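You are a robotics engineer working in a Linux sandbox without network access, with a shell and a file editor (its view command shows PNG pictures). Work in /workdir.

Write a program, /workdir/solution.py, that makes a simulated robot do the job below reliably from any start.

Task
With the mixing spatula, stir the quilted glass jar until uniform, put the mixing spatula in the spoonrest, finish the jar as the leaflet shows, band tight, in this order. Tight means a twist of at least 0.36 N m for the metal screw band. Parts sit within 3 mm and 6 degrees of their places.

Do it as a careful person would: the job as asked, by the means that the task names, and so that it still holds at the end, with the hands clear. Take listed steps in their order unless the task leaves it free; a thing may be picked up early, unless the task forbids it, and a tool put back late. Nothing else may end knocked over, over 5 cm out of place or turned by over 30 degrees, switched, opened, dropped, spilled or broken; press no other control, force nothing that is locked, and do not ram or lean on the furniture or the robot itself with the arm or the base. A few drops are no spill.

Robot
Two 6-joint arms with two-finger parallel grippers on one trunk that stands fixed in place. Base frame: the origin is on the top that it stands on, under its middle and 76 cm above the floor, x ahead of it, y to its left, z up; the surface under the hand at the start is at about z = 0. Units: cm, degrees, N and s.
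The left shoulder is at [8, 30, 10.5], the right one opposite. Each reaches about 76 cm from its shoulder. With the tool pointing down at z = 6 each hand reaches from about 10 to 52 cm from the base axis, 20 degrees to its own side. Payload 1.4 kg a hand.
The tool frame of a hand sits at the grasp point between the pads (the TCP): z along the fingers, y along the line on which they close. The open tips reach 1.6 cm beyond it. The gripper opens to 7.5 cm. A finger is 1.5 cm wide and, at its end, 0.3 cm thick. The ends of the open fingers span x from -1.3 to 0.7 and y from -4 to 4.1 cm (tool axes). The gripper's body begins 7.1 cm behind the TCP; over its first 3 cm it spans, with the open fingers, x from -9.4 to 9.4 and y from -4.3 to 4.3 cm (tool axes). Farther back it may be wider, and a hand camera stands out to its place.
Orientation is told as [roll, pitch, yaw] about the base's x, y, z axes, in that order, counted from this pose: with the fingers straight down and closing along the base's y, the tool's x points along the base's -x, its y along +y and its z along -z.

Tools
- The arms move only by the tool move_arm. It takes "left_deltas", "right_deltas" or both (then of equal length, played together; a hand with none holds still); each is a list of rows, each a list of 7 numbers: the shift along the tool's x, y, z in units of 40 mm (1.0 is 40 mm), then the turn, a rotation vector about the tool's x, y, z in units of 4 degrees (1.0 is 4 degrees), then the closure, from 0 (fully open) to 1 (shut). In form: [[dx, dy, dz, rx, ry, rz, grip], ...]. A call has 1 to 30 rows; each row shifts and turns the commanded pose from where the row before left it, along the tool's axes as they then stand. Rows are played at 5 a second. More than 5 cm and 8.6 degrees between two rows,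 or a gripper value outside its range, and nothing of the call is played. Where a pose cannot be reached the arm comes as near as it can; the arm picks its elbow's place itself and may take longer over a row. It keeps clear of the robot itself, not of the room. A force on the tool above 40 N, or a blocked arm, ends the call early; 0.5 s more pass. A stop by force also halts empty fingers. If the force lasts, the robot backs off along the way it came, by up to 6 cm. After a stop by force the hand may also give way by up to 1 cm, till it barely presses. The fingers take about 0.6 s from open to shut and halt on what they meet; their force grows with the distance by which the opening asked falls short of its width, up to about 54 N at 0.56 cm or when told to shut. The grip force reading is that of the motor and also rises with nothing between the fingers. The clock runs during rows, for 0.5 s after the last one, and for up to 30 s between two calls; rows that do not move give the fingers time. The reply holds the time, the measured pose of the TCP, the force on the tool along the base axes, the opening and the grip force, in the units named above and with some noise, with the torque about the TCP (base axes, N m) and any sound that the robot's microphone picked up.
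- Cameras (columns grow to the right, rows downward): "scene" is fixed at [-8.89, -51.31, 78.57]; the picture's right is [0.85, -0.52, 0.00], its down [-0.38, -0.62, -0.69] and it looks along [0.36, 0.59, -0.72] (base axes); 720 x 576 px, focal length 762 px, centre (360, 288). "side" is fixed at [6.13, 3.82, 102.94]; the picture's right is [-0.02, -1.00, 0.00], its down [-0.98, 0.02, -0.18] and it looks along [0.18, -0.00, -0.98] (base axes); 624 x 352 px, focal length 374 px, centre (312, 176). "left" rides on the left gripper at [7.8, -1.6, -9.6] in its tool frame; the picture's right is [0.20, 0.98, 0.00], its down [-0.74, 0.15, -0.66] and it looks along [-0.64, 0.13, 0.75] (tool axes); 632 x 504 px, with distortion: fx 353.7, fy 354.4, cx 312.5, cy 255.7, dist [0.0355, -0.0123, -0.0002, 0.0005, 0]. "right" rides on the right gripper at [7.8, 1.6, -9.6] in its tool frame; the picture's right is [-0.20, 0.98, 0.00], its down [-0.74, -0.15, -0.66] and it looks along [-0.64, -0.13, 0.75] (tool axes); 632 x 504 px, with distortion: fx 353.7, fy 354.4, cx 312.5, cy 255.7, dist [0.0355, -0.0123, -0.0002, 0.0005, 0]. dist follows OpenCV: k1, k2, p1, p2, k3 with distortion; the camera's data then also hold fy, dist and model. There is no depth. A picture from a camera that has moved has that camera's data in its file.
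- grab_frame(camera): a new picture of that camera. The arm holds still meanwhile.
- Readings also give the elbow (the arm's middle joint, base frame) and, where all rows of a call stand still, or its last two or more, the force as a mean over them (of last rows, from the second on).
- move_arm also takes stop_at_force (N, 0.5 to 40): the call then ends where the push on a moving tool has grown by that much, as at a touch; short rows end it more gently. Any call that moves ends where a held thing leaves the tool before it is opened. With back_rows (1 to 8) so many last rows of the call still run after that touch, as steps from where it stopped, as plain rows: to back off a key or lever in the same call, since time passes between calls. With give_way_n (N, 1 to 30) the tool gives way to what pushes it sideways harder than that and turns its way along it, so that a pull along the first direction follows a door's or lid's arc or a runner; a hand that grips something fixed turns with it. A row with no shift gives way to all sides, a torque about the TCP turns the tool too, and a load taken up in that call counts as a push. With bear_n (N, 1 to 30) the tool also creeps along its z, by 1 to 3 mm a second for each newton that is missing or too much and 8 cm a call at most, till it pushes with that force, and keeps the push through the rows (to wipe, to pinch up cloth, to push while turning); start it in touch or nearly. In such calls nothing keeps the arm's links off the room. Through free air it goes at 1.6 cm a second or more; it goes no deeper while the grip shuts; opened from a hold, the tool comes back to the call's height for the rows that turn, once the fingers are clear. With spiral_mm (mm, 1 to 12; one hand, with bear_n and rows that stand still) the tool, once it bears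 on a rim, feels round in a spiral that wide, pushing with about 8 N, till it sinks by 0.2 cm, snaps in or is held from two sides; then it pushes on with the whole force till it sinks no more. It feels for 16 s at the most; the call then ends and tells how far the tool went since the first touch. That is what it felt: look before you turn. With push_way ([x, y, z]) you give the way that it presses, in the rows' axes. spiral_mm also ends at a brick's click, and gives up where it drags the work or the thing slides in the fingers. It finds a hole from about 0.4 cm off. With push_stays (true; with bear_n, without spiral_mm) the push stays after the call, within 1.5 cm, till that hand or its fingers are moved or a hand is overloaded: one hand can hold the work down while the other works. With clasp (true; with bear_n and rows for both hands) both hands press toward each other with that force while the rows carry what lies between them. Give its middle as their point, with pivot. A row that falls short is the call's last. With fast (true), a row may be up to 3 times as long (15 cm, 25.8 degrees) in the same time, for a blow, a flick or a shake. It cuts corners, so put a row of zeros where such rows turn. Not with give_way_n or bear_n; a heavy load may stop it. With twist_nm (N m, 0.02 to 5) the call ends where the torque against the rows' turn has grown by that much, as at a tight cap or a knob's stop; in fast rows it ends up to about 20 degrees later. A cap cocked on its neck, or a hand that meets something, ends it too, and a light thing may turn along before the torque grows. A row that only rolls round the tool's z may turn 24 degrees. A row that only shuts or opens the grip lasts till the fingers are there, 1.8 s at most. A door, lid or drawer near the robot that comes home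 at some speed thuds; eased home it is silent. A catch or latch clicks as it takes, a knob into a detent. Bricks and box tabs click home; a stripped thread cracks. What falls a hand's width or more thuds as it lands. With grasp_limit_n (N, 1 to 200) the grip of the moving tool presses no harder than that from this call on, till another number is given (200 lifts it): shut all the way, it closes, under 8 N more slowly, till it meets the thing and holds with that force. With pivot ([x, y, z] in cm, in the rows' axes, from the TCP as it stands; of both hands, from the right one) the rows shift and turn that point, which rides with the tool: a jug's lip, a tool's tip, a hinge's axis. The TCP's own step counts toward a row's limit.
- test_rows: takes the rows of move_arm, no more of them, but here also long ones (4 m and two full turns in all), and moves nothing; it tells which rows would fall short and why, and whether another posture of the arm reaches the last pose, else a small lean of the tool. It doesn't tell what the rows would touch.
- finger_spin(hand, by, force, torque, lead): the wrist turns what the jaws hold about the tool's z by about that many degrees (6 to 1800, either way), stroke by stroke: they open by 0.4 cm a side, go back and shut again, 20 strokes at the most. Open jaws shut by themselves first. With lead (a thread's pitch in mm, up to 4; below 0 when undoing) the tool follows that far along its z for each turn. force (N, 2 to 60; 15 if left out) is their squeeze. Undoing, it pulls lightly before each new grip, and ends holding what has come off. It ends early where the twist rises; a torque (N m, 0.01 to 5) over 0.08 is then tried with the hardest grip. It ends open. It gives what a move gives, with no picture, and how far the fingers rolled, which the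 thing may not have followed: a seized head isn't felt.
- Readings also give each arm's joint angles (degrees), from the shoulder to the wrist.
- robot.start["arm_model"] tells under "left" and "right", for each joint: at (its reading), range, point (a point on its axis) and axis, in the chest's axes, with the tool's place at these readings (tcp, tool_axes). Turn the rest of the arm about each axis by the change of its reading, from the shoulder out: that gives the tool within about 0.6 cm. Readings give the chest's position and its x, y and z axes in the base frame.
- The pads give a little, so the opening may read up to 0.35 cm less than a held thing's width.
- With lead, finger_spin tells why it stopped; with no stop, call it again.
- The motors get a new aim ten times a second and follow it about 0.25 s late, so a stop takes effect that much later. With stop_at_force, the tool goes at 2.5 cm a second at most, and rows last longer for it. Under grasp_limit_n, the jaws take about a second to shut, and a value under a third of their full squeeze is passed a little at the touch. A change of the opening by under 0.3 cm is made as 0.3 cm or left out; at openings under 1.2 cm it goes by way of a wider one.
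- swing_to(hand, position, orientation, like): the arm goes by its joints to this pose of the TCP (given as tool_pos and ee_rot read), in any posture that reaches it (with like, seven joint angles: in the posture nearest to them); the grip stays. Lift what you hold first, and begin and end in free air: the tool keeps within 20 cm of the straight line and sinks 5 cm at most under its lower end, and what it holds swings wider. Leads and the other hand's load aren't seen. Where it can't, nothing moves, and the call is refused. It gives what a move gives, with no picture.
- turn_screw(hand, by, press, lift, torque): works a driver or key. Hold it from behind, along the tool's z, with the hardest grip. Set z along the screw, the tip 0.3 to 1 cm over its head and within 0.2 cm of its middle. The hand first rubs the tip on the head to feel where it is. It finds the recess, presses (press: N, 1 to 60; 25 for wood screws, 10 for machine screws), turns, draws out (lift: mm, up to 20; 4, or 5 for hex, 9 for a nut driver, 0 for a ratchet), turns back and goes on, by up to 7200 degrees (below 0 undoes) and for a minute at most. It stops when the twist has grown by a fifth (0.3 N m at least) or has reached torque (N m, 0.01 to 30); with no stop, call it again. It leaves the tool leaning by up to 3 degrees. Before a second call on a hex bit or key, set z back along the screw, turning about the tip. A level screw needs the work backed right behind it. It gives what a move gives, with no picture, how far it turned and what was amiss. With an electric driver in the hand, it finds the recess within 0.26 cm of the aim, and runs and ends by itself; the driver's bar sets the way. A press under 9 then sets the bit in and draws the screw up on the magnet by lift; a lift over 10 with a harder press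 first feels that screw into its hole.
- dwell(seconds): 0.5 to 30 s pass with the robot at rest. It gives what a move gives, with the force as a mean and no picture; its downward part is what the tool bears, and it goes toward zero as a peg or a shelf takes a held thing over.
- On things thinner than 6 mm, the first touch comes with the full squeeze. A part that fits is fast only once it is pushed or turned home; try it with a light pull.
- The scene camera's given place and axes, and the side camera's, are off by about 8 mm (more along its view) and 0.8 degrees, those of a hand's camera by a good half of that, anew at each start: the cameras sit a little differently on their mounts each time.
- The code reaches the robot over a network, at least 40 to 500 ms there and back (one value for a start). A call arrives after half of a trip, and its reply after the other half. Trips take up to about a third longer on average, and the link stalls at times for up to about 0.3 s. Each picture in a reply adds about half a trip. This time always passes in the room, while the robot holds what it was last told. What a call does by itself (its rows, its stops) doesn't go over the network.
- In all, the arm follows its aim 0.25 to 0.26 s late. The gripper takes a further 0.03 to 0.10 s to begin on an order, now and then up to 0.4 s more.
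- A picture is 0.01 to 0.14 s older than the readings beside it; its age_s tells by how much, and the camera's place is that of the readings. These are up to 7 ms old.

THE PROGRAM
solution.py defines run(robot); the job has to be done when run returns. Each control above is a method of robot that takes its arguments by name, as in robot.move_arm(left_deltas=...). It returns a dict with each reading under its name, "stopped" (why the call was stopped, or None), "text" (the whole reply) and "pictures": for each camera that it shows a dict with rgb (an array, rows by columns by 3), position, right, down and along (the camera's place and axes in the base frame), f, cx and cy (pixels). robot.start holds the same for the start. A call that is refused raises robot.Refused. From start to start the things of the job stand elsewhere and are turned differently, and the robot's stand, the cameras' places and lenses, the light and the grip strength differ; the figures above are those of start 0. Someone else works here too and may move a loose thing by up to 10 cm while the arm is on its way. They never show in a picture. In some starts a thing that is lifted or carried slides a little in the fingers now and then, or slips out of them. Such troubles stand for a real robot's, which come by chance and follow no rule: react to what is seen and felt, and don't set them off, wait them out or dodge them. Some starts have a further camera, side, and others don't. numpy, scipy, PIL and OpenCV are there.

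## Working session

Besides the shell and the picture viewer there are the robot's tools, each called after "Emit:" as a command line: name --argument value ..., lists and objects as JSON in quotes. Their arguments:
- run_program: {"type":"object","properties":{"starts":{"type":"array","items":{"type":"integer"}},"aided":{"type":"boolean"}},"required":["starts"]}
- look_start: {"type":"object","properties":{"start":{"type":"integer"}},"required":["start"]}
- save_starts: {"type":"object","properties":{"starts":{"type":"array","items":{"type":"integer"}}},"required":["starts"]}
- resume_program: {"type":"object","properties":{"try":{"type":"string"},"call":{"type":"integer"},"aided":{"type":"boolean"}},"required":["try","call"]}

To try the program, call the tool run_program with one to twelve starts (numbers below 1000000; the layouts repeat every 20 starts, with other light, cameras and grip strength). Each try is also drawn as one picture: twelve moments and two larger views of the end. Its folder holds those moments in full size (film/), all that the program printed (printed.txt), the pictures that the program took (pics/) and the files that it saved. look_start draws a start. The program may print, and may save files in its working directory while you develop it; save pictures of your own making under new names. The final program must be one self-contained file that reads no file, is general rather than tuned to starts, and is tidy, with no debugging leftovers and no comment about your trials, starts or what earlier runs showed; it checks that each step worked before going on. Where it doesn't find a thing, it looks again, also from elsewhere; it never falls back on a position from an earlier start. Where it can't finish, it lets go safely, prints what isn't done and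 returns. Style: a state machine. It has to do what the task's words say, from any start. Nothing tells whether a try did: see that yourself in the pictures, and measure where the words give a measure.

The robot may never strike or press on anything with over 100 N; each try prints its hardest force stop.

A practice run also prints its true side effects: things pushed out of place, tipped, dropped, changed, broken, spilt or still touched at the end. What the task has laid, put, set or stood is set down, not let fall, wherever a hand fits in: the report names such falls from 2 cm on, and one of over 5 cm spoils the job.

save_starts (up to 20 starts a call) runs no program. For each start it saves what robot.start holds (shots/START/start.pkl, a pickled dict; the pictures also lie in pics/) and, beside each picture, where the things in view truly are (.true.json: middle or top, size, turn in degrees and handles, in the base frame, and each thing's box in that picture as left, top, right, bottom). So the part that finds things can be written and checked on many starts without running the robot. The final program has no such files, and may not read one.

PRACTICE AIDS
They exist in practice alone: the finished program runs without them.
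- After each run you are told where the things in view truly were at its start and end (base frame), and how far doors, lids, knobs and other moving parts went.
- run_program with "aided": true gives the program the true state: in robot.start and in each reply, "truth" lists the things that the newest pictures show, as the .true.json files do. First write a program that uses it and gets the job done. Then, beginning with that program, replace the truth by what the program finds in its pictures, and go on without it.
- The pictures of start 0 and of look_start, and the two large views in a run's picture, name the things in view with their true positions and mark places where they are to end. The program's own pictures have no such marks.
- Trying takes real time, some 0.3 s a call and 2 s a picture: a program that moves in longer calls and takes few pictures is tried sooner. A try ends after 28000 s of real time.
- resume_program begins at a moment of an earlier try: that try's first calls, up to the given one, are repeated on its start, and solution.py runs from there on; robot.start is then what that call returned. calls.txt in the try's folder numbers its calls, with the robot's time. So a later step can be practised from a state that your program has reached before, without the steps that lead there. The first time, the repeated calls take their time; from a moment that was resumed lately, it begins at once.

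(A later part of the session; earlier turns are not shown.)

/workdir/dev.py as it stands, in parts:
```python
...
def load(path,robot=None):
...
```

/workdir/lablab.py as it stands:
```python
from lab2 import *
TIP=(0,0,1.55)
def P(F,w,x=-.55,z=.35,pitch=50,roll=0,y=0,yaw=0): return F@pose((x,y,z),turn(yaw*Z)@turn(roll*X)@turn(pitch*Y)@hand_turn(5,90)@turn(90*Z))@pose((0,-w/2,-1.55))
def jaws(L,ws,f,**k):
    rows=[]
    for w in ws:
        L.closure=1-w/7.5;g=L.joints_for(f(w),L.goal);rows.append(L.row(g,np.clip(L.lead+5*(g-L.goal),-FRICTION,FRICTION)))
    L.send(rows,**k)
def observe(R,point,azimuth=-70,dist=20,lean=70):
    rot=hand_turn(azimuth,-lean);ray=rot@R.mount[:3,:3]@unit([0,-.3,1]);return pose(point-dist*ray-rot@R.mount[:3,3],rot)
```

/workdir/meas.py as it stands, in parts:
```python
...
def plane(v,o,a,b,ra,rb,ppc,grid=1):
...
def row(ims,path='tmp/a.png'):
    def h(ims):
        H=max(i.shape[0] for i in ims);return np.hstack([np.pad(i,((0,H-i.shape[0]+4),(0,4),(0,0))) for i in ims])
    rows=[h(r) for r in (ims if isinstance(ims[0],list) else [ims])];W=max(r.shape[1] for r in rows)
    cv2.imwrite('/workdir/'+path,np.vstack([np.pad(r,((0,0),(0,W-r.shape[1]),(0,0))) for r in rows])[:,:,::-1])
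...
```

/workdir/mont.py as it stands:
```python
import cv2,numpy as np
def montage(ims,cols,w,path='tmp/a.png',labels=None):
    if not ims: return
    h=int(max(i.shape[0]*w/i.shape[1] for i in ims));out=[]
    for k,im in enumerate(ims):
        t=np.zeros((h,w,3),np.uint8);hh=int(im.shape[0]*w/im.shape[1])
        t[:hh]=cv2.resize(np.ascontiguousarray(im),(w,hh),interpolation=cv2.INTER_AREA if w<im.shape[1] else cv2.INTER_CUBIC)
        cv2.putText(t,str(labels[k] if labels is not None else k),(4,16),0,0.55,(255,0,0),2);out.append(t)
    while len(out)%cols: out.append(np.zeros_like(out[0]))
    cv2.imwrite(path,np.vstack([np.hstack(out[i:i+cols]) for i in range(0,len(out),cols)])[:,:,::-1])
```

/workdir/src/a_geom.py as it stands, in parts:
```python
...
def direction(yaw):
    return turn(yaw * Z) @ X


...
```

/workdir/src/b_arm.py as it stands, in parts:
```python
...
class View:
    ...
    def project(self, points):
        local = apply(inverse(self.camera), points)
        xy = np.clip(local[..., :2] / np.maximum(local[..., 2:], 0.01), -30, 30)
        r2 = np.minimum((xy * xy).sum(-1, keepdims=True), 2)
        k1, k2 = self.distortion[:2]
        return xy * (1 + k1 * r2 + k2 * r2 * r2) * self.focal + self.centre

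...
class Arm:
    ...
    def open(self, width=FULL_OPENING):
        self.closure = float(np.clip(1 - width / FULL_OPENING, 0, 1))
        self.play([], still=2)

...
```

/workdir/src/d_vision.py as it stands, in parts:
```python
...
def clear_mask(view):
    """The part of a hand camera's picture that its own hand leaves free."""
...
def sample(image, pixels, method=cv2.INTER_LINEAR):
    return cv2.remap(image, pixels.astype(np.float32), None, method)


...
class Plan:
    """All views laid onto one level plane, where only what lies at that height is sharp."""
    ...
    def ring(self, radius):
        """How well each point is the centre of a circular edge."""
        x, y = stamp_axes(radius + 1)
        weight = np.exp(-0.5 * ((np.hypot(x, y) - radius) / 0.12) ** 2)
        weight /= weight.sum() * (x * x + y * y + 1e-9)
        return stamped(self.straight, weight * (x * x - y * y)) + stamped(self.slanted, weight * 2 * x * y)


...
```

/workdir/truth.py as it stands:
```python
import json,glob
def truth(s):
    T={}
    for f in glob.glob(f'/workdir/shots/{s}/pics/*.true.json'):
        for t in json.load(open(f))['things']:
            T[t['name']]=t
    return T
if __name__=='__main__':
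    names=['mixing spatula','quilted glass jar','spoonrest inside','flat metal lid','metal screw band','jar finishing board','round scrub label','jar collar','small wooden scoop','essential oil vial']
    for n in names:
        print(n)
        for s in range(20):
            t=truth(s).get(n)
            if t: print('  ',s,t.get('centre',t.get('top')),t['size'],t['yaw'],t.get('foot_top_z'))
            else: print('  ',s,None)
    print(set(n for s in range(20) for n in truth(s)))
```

View /workdir/tmp/a.png

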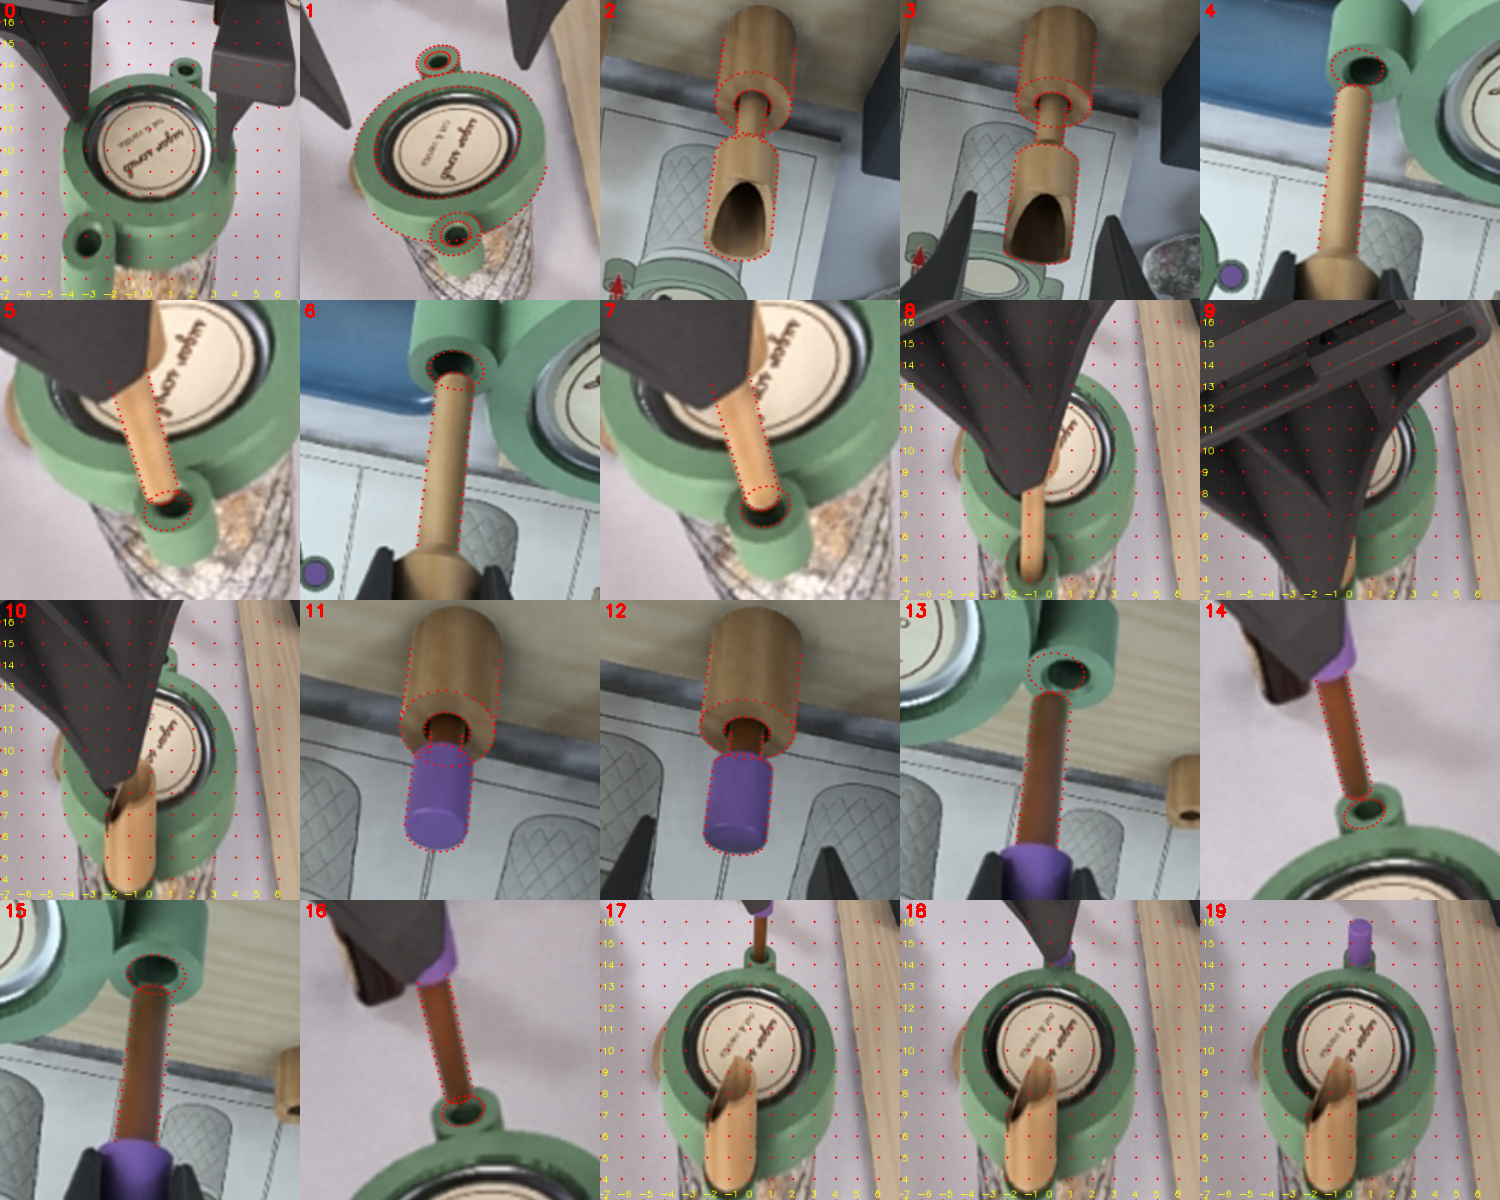

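```bash
cd /workdir; for s in 8 0 13; do ls -l --time-style=full-iso runs/006_start$s | awk '{print $7,$9}' | tr '\n' ' ' | sed 's/\.[0-9]* / /g'; echo; done; cat > t.py <<'E'
from dev import *
ims=[pickle.load(open(f'shots/{s}/start.pkl','rb'))['pictures']['scene']['rgb'][120:560,200:640] for s in range(20)]
montage(ims,7,220)
E
python3 t.py
```

```text
  13:46:48 cal.pkl 00:00:00 calls.txt 13:51:01 film 00:00:00 film.png 13:50:21 log.txt 13:46:26 pics 13:46:48 printed.txt 13:44:33 solution.py 
  13:46:38 cal.pkl 00:00:00 calls.txt 13:50:17 film 00:00:00 film.png 13:49:41 log.txt 13:46:16 pics 13:46:38 printed.txt 13:44:33 solution.py 
  13:46:40 cal.pkl 00:00:00 calls.txt 13:48:18 film 00:00:00 film.png 13:48:08 log.txt 13:46:16 pics 13:48:10 printed.txt 13:44:33 solution.py 
```

View /workdir/tmp/a.png

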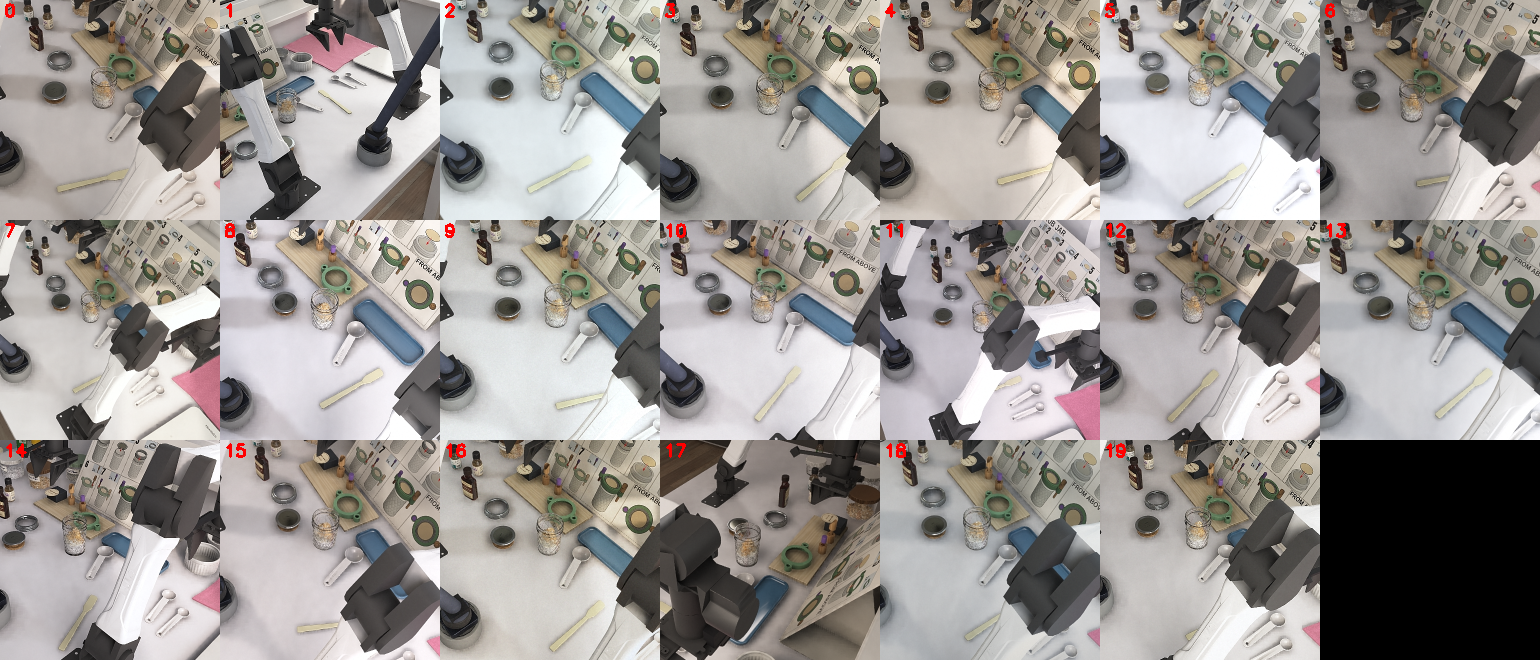

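```bash
cd /workdir && cat > t.py <<'E'
from meas import *
d=load('006_start0/cal');V=d['views'];print(type(V))
V=[v for vs in V.values() for v in vs] if isinstance(V,dict) else V
ims=[];im2=[]
for z,r in((.4,3.6),(2.2,3.3),(4,2.3),(10,3.15)):
    t=time.time();p=Plan(V,z);print(time.time()-t)
    ims.append(np.uint8(np.clip(np.exp(np.dstack([p.red,p.green,p.blue]))*190-25,0,255))[::-1,::-1]);im2.append(np.repeat(np.uint8(np.clip(p.ring(r)*700,0,255))[::-1,::-1,None],3,2))
row([ims,im2])
E
python3 t.py
```

```text
<class 'list'>
0.650205135345459
0.6439158916473389
0.6242127418518066
0.6063554286956787
```

View /workdir/tmp/a.png

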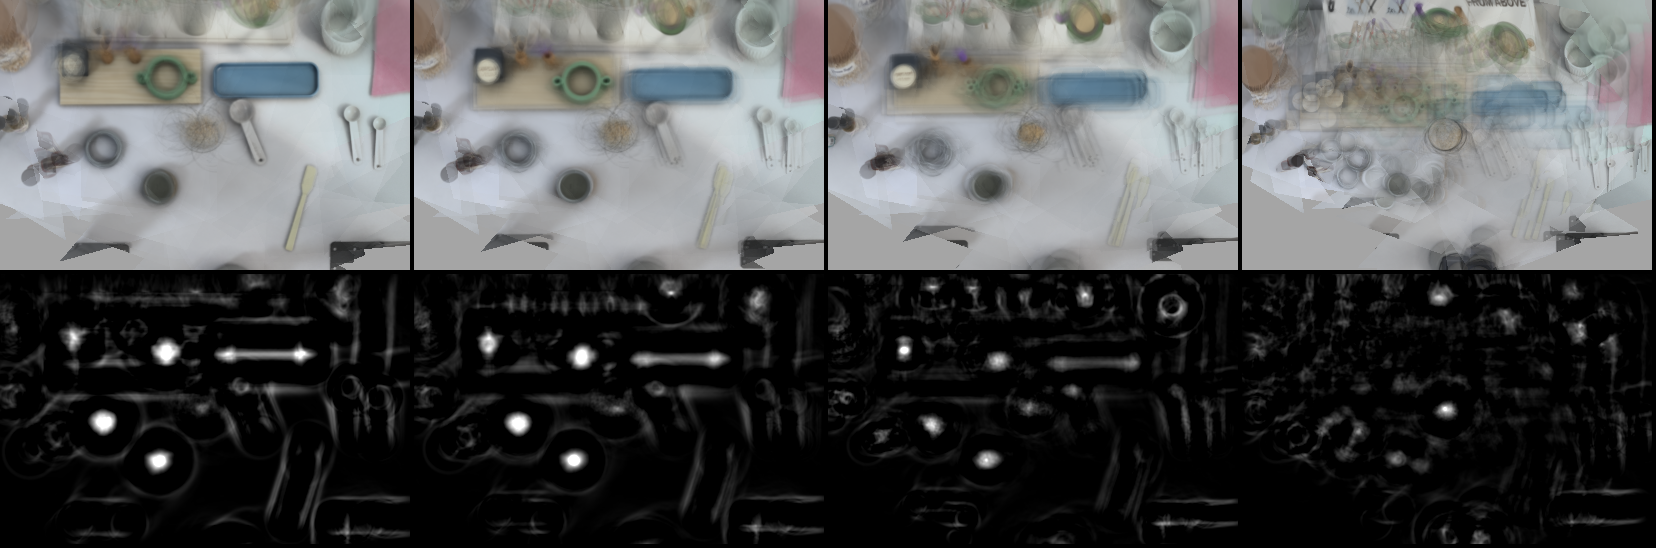

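```bash
cd /workdir && cat mixlab.py; for r in 007 009 017 018 028; do echo "### $r"; tail -n +3 runs/${r}_start8/solution.py | cut -c1-260; done
```

```text
from dev import *
from meas import upright,plane
def mixrun(robot,P):
    d=load('009_start8/in',robot);rig=d['rig'];R=rig.robot;arm=rig.right;L=rig.left
    ims=[];V=[];tipl=d['tipl'];c=shifted(d['c'],[-.1,-.15,0]);tip0=apply(c,tipl);n=direction(120);u=direction(30)
    def snap(a,top=False):
        v=a.look();V.append(v);im=plane(v,[30.6,5.1,4.5],X,Y,(-3.5,3.5),(-3.5,3.5),45,0) if top else upright(v,[31.1,5.1],3.5,(-.5,6.5),45);ims.append(im)
        if top: log(len(ims)//2-1,R.t,R.say('spatula','quilted'),'F',arm.force)
    try:
        L.anchor();arm.anchor();q=arm.joints_for(shifted(c,10*Z),arm.goal)
        qs=L.joints_for(pose([26.5,10.5,12.5],hand_turn(-50,25)));qs=L.joints_for(pose([27.5,9.8,6.5],hand_turn(-50,40)));qa=L.goal.copy()
        qt=L.joints_for(view_pose(L,[31.1,5.1,5],-Z,20.5,60,(0,-.45)))
        for p in P:
            p=np.array([(list(x)+[0,0])[:5] for x in p]);p=np.vstack([np.linspace(np.zeros(5),p[0],6),p,np.linspace(p[-1],np.zeros(5),6)])
            arm.move(c,speed=5);arm.play(postures(arm,tip0,tipl,p));arm.move(c,shifted(c,10*Z),speed=5)
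            arm.swing(q-[35,0,0,0,0,0],still=1);L.swing(qs,still=2);snap(L);L.swing(qa)
            L.shift([0,0,7],speed=10);qm=L.goal.copy();L.swing(qt,still=2);snap(L,True);L.swing(qm,qa)
            arm.swing(q,still=1)
        save('out',rig,c=c,V=V,**{k:d[k] for k in ('hold','up','mid','tipl')})
    finally: montage(ims[0::2]+ims[1::2],len(ims)//2,315,'m.png')
S=lambda a:np.sin(np.radians(a));C=lambda a:np.cos(np.radians(a))
def screw(turns,way=1,a=1.2,b=1.8,step=20,lag=90,m=1.8,h=-.5):
    return [(a*C(t),b*S(t),h,m*C(t-way*lag)-a*C(t),m*S(t-way*lag)-b*S(t)) for t in way*np.arange(0,360*turns+1,step)]
def fold(k,h=-.5):
    out=[]
    for i in range(k):
        s=(-1)**i;a=(0,.7,-.7)[i%3];b=(1.9,1.4,1.4)[i%3]
        key=np.array([(a,-s*b,4.5,0,0),(a,-s*b,h,0,0),(a,s*b,h,0,-s*min(2*b,3.0)),(a,s*b,4.5,0,-s*min(2*b,3.0)),(a,s*b,4.5,0,0)])
        for p,q,m in zip(key,key[1:],(4,6,4,5)): out+=list(np.linspace(p,q,m+1)[1:])
    return out

def postures(arm,tip0,tipl,P,lam=25):
    q=arm.goal;Q=[]
    for a,b,h,ta,tb in P:
        for _ in range(3):
            yaw=q[0]+arm.offsets[0]-90;n=direction(yaw+180);u=direction(yaw+90)
            ax=unit(ta*u+tb*n+8.5*Z);Rr=turn(np.degrees(np.cross(Z,ax)))@hand_turn(yaw,lam-90)
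            q=arm.joints_for(pose(tip0+a*u+b*n+h*Z-Rr@tipl,Rr),Q[-1] if Q else arm.goal)
        Q.append(q)
    return Q
### 007
def run(robot):
    d=load('006_start8/cal',robot);rig=d['rig'];R=rig.robot;arm=rig.right;L=rig.left
    ims=[];V=[]
    def snap(a): v=a.look();V.append(v);ims.append(v.rgb);log(len(ims)-1,R.say('spatula','quilted'),'tcp',arm.pose[:3,3],'w',arm.opening,'F',arm.force)
    try:
        sp=level([24.7,-13.4,0.25],-8);lam=25
        g=pose(apply(sp,[-6.5,0,0])*[1,1,0]+[0,0,1.68],hand_turn(-8,lam))
        arm.open(4)
        arm.swing(arm.joints_for(shifted(g,[0,0,12])),still=2);snap(arm)
        arm.move(shifted(g,[0,0,2]),still=2);snap(arm)
        arm.move(g,speed=3);arm.settle(0.1);snap(arm)
        arm.shut(54);snap(arm)
        arm.shift([0,0,12]);snap(arm)
        hold=inverse(g)@sp
        up=pose([31.1,5.1,26.5],hand_turn(-60,lam-90))
        q=arm.joints_for(up,np.array([31,26,72,79,25,93.]));log(q,arm.goal)
        tipl=apply(hold,[8.75,0,0]);log('tip',tipl,apply(up,tipl))
        up=shifted(up,(np.array([31.1,5.1,11.5])-apply(up,tipl)))
        q=arm.joints_for(up,q);log(q,up[:3,3])
        mid=arm.joints_for(shifted(up,[0,-14,0]),q);log(mid)
        for a in np.linspace(arm.goal,mid,8): log(apply(arm.true_pose(a),tipl),arm.true_pose(a)[:3,3])
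        L.swing(L.joints_for(pose([28,14,16],hand_turn(-70,25))),still=2)
        snap(L)
        save('held',rig,hold=hold,up=up,mid=mid,tipl=tipl,V=V)
    finally: montage(ims,3,480,'m.png')
### 009
from meas import upright
def run(robot):
    d=load('007_start8/held',robot);rig=d['rig'];R=rig.robot;arm=rig.right;L=rig.left
    ims=[];V=[];up=d['up'];tipl=d['tipl']
    def snap(a): v=a.look();V.append(v);ims.append(upright(v,[31.1,5.1],6,(-2,18),25));log(len(ims)-1,R.say('spatula','quilted'),'tip',apply(arm.pose,tipl),'w',arm.opening,'F',arm.force)
    try:
        L.swing(L.joints_for(pose([23,15,9],hand_turn(-50,45))),still=2)
        arm.shift([0,0,5]);q=arm.joints_for(up,np.array([31,26,72,79,25,93.]))
        arm.swing(q-[18,0,0,0,0,0],q,still=2);snap(L)
        arm.shift([0,0,-5],speed=3,still=2);snap(L)
        arm.shift([0,0,-5],speed=3,still=2);snap(L)
        c=arm.target
        save('in',rig,c=c,**{k:d[k] for k in ('hold','up','mid','tipl')})
        for k in range(9):
            arm.follow([shifted(c,1.3*min(1,(i+1)/3)*direction(i*24)) for i in range(30)]);snap(L)
        arm.move(c);arm.shift([0,0,10],speed=3);snap(L)
        save('out',rig,c=c,V=V,**{k:d[k] for k in ('hold','up','mid','tipl')})
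    finally: montage(ims,7,220,'m.png')
### 017
def run(robot):
    d=load('006_start8/cal',robot);rig=d['rig'];R=rig.robot;L=rig.left;O=rig.right
    ims=[];V={}
    def st(tag): log(tag,R.say('flat metal lid','quilted','band'),'tcp',L.pose[:3,3],'w',L.opening,'F',L.force,'T',L.torque)
    def see(tag,E,F,sp,a=L):
        v=a.look();V[tag]=v;G,s=fit_edges(E,F,[v],sp);ims.append(overlay(v,E,G,360));log(len(ims)-1,tag,G[:3,3],round(tilt_of(G),1),s);st('   ');return G
    try:
        L.anchor();O.anchor();jar=level([31.1,5.1,0])
        for k,(yaw,el) in enumerate(((-115,45),(-80,45),(-45,50),(-10,50),(25,45))):
            T=view_pose(L,[31.1,5.1,6.5],direction(yaw)*np.cos(np.radians(el))-Z*np.sin(np.radians(el)),22,yaw,(0,-.2));q=L.joints_for(T);log(T[:3,3],q)
            L.swing(q,still=2);see('jar%d'%k,JAR,jar,[.4,.4,.3,0,0,0])
        jar,s=fit_edges(JAR,jar,list(V.values()),[.4,.4,.3,0,0,0]);log('jar',jar[:3,3],s)
        lid=level([26,14.8,2.2]);H=hand_turn(10,0)
        L.swing(L.joints_for(pose(lid[:3,3]+11*Z,H)));L.move(pose(lid[:3,3]+4*Z+2*direction(10),H),still=2);lid=see('lid0',LID,lid,[.4,.4,.3,0,0,0])
        L.move(pose(lid[:3,3]+2.2*Z,H),speed=4,still=2);lid=see('lid1',LID,lid,[.2,.2,.2,0,0,0])
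        L.move(pose(lid[:3,3]+.8*Z,H),speed=2);L.settle(.08);see('lid2',LID,lid,[.2,.2,.2,2,2,0])
        L.shut(20);lid=see('lid3',LID,lid,[.2,.2,.2,2,2,0]);hold=inverse(L.pose)@lid
        L.shift([0,0,10]);hold=inverse(L.pose)@see('lid4',LID,L.pose@hold,[.2,.2,.2,4,4,0]);log('hold',hold[:3,3])
        top=level(jar[:3,3]+10.3*Z)
        L.move(shifted(top,1.5*Z)@inverse(hold),speed=6,still=2);see('lid5',LID,L.pose@hold,[.2,.2,.2,4,4,0])
        O.swing(O.joints_for(pose([24,-12,9],hand_turn(65,55))),still=2);see('o0',JAR,jar,[.4,.4,.3,0,0,0],O)
        save('lidheld',rig,V=V,hold=hold,jar=jar)
        L.move(shifted(top,.3*Z)@inverse(hold),speed=2);L.settle(.06);see('o1',JAR,jar,[.4,.4,.3,0,0,0],O)
        L.shift([0,0,-.9],speed=1,still=3);see('lid6',LID,L.pose@hold,[.2,.2,.2,4,4,0])
        L.open();L.shift([0,0,3],speed=3,still=2);top=see('lid7',LID,top,[.2,.2,.2,4,4,0]);see('o2',JAR,jar,[.4,.4,.3,0,0,0],O)
        save('lidon',rig,V=V,top=top,jar=jar)
        band=level([28.5,24.9,0]);H=hand_turn(-20,0)
        L.move(pose(band[:3,3]+13*Z,H),pose(band[:3,3]+6*Z+2*direction(-20),H),still=2);band=see('band0',BAND,band,[.4,.4,.3,0,0,0])
        L.move(pose(band[:3,3]+3.7*Z,H),speed=4,still=2);band=see('band1',BAND,band,[.2,.2,.2,0,0,0])
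        L.move(pose(band[:3,3]+3.4*Z,H),speed=2);L.settle(.08);L.shift([0,0,-1.3],speed=2,still=2);see('band2',BAND,band,[.2,.2,.2,0,0,0])
        L.shut(40);band=see('band3',BAND,band,[.2,.2,.2,1,1,0]);hold=inverse(L.pose)@band
        L.shift([0,0,11.5]);hold=inverse(L.pose)@see('band4',BAND,L.pose@hold,[.2,.2,.2,2,2,0]);log('hold',hold[:3,3])
        L.move(level(top[:3,3]+1*Z)@inverse(hold),speed=6,still=2);see('band5',LID,top,[.2,.2,.2,1,1,0])
        save('bandheld',rig,V=V,hold=hold,jar=jar,top=top)
    finally: montage(ims,6,260,'m.png')
### 018
def run(robot):
    with Lab(robot,'017_start8/lidheld',('flat','quilted','band')) as b:
        L,O,see=b.L,b.O,b.see;hold=b.d['hold'];jar=level([30.85,5.02,-.22]);top=shifted(jar,10.3*Z)
        L.move(shifted(top,.8*Z)@inverse(hold),speed=2);L.settle(.06);L.open();top=see('lid7',LID,top,[.2,.2,.2,4,4,0])
        for yaw in (10,-80):
            H=hand_turn(yaw);L.move(pose(top[:3,3]+2.2*Z,H),speed=8,still=2);top=see('c',LID,top,[.2,.2,.2,0,0,0])
            L.move(pose(top[:3,3]+.3*Z,H),speed=2);L.settle(.08);L.shut(10);b.st('shut');L.open();L.shift(2*Z);top=see('c',LID,top,[.2,.2,.2,0,0,0])
        L.move(pose(top[:3,3]+4*Z,hand_turn(40)),still=2);top=see('c',LID,top,[.2,.2,.2,0,0,0])
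        band=level([28.3,24.75,0]);H=hand_turn(-20,0)
        L.move(pose(band[:3,3]+13*Z,H),pose(band[:3,3]+3.7*Z,H),speed=8,still=2);band=see('band1',BAND,band,[.2,.2,.2,0,0,0])
        L.move(pose(band[:3,3]+3.4*Z,H),speed=2);L.settle(.08);L.shift([0,0,-1.3],speed=2,still=2)
        L.shut(54);hold=inverse(L.pose)@band
        L.shift([0,0,11.5]);hold=inverse(L.pose)@see('band4',BAND,L.pose@hold,[.2,.2,.2,2,2,0]);hold=pose(hold[:3,3],DOWN);log('hold',hold[:3,3])
        L.move(level(top[:3,3]+1*Z,40)@inverse(hold),level(top[:3,3]+.3*Z,40)@inverse(hold),speed=6);L.settle(.05,tries=10);b.snap('o',O)
        b.save('bandheld',hold=hold,jar=jar,top=top)
        for k in range(5): L.shift(-.5*Z,speed=1,still=3);b.snap('o',O)
        b.save('bandon',hold=hold,jar=jar,top=top)
### 028
def run(robot):
    with Lab(robot,'024_start8/bandon',('quilted','band')) as b:
        L,O=b.L,b.O;hold,top,V=b.d['hold'],b.d['top'],b.d['V'];pt=hold[:3,3]
        def obs(t,show=False):
            v=O.look()
            if show: b.ims.append(upright(v,top[:2,3],5,(-1,14),20))
            b.st('%d %s z%.2f'%(len(b.ims)-1,t,apply(L.pose,pt)[2]-top[2,3]))
        def at(z,yaw,off=0): return level(np.r_[top[:2,3],z]+off*direction(yaw),yaw)@inverse(hold)
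        z=apply(L.pose,pt)[2]
        for s in range(2):
            L.press(15,pt)
            L.move(*[at(z-.635*k*50/360,40-50*k) for k in (1,2,3)],speed=8,still=2);obs('stroke',1)
            z-=.635*150/360
            L.press(0,pt)
            L.move(*[at(z+.6,y) for y in np.linspace(-110,40,4)],speed=6,still=1);obs('back',1)
            L.move(at(z,40),speed=2,still=1);obs('down')
        L.press(15,pt)
        b.save('third',hold=hold,top=top,z=z)
        yaw=40;f=15
        for k in range(12):
            yaw-=(40 if k<2 else 10)
            L.move(at(apply(L.pose,pt)[2]-.02,yaw),speed=4,still=3);obs('turn %d lag %.1f'%(yaw,(L.joints-L.goal)[5]),k%4==1)
            if L.torque[2]>.12 and f<35: f+=10;L.press(f,pt)
```

```bash
cd /workdir && cat > t.py <<'E'
from meas import *
d=load('006_start8/cal');V=d['views']
def mean(o,a,b,ra,rb,ppc,n=4):
    sc=[]
    for v in V:
        p=v.project(np.array([o+a*x+b*y for x in ra for y in rb]+[o]));ok=sample(clear_mask(v),p[None],cv2.INTER_NEAREST).min()
        w=v.camera[:3,3]-o;sc.append(ok*w[2]/(w@w))
    return np.uint8(np.mean([plane(V[i],o,a,b,ra,rb,ppc) for i in np.argsort(sc)[-n:]],0))
a=direction(-8);b=direction(82)
sp=mean(np.array([24.4,-13.5,.3]),a,b,(-10,10),(-2.5,2.5),60,1)
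rest=mean(np.array([41.7,-7.6,1.0]),Y,-X,(-12,12),(-4.5,4.5),50,2)
v=load('007_start8/held')['V'][4];h=load('007_start8/held')['hold'];F=v.tool@h
row([[sp],[plane(v,F[:3,3]+.25*Z,F[:3,0],F[:3,1],(-10,10),(-2.5,2.5),60),cv2.resize(v.rgb[60:420,140:500],(300,300))],[rest]])
from truth import truth
t=truth(8)
for k in t:
    if any(s in k for s in('rest','spat','board','large')): print(k,t[k].get('centre',t[k].get('top')),t[k]['size'])
E
python3 t.py
```

```text
mixing spatula [24.7, -13.4, 0.3] [17.5, 2.1, 0.5]
spoonrest inside [42.0, -7.5, 0.4] [20.0, 6.0]
jar finishing board [42.5, 20.0, 2.0] [28.0, 11.0, 3.9]
```

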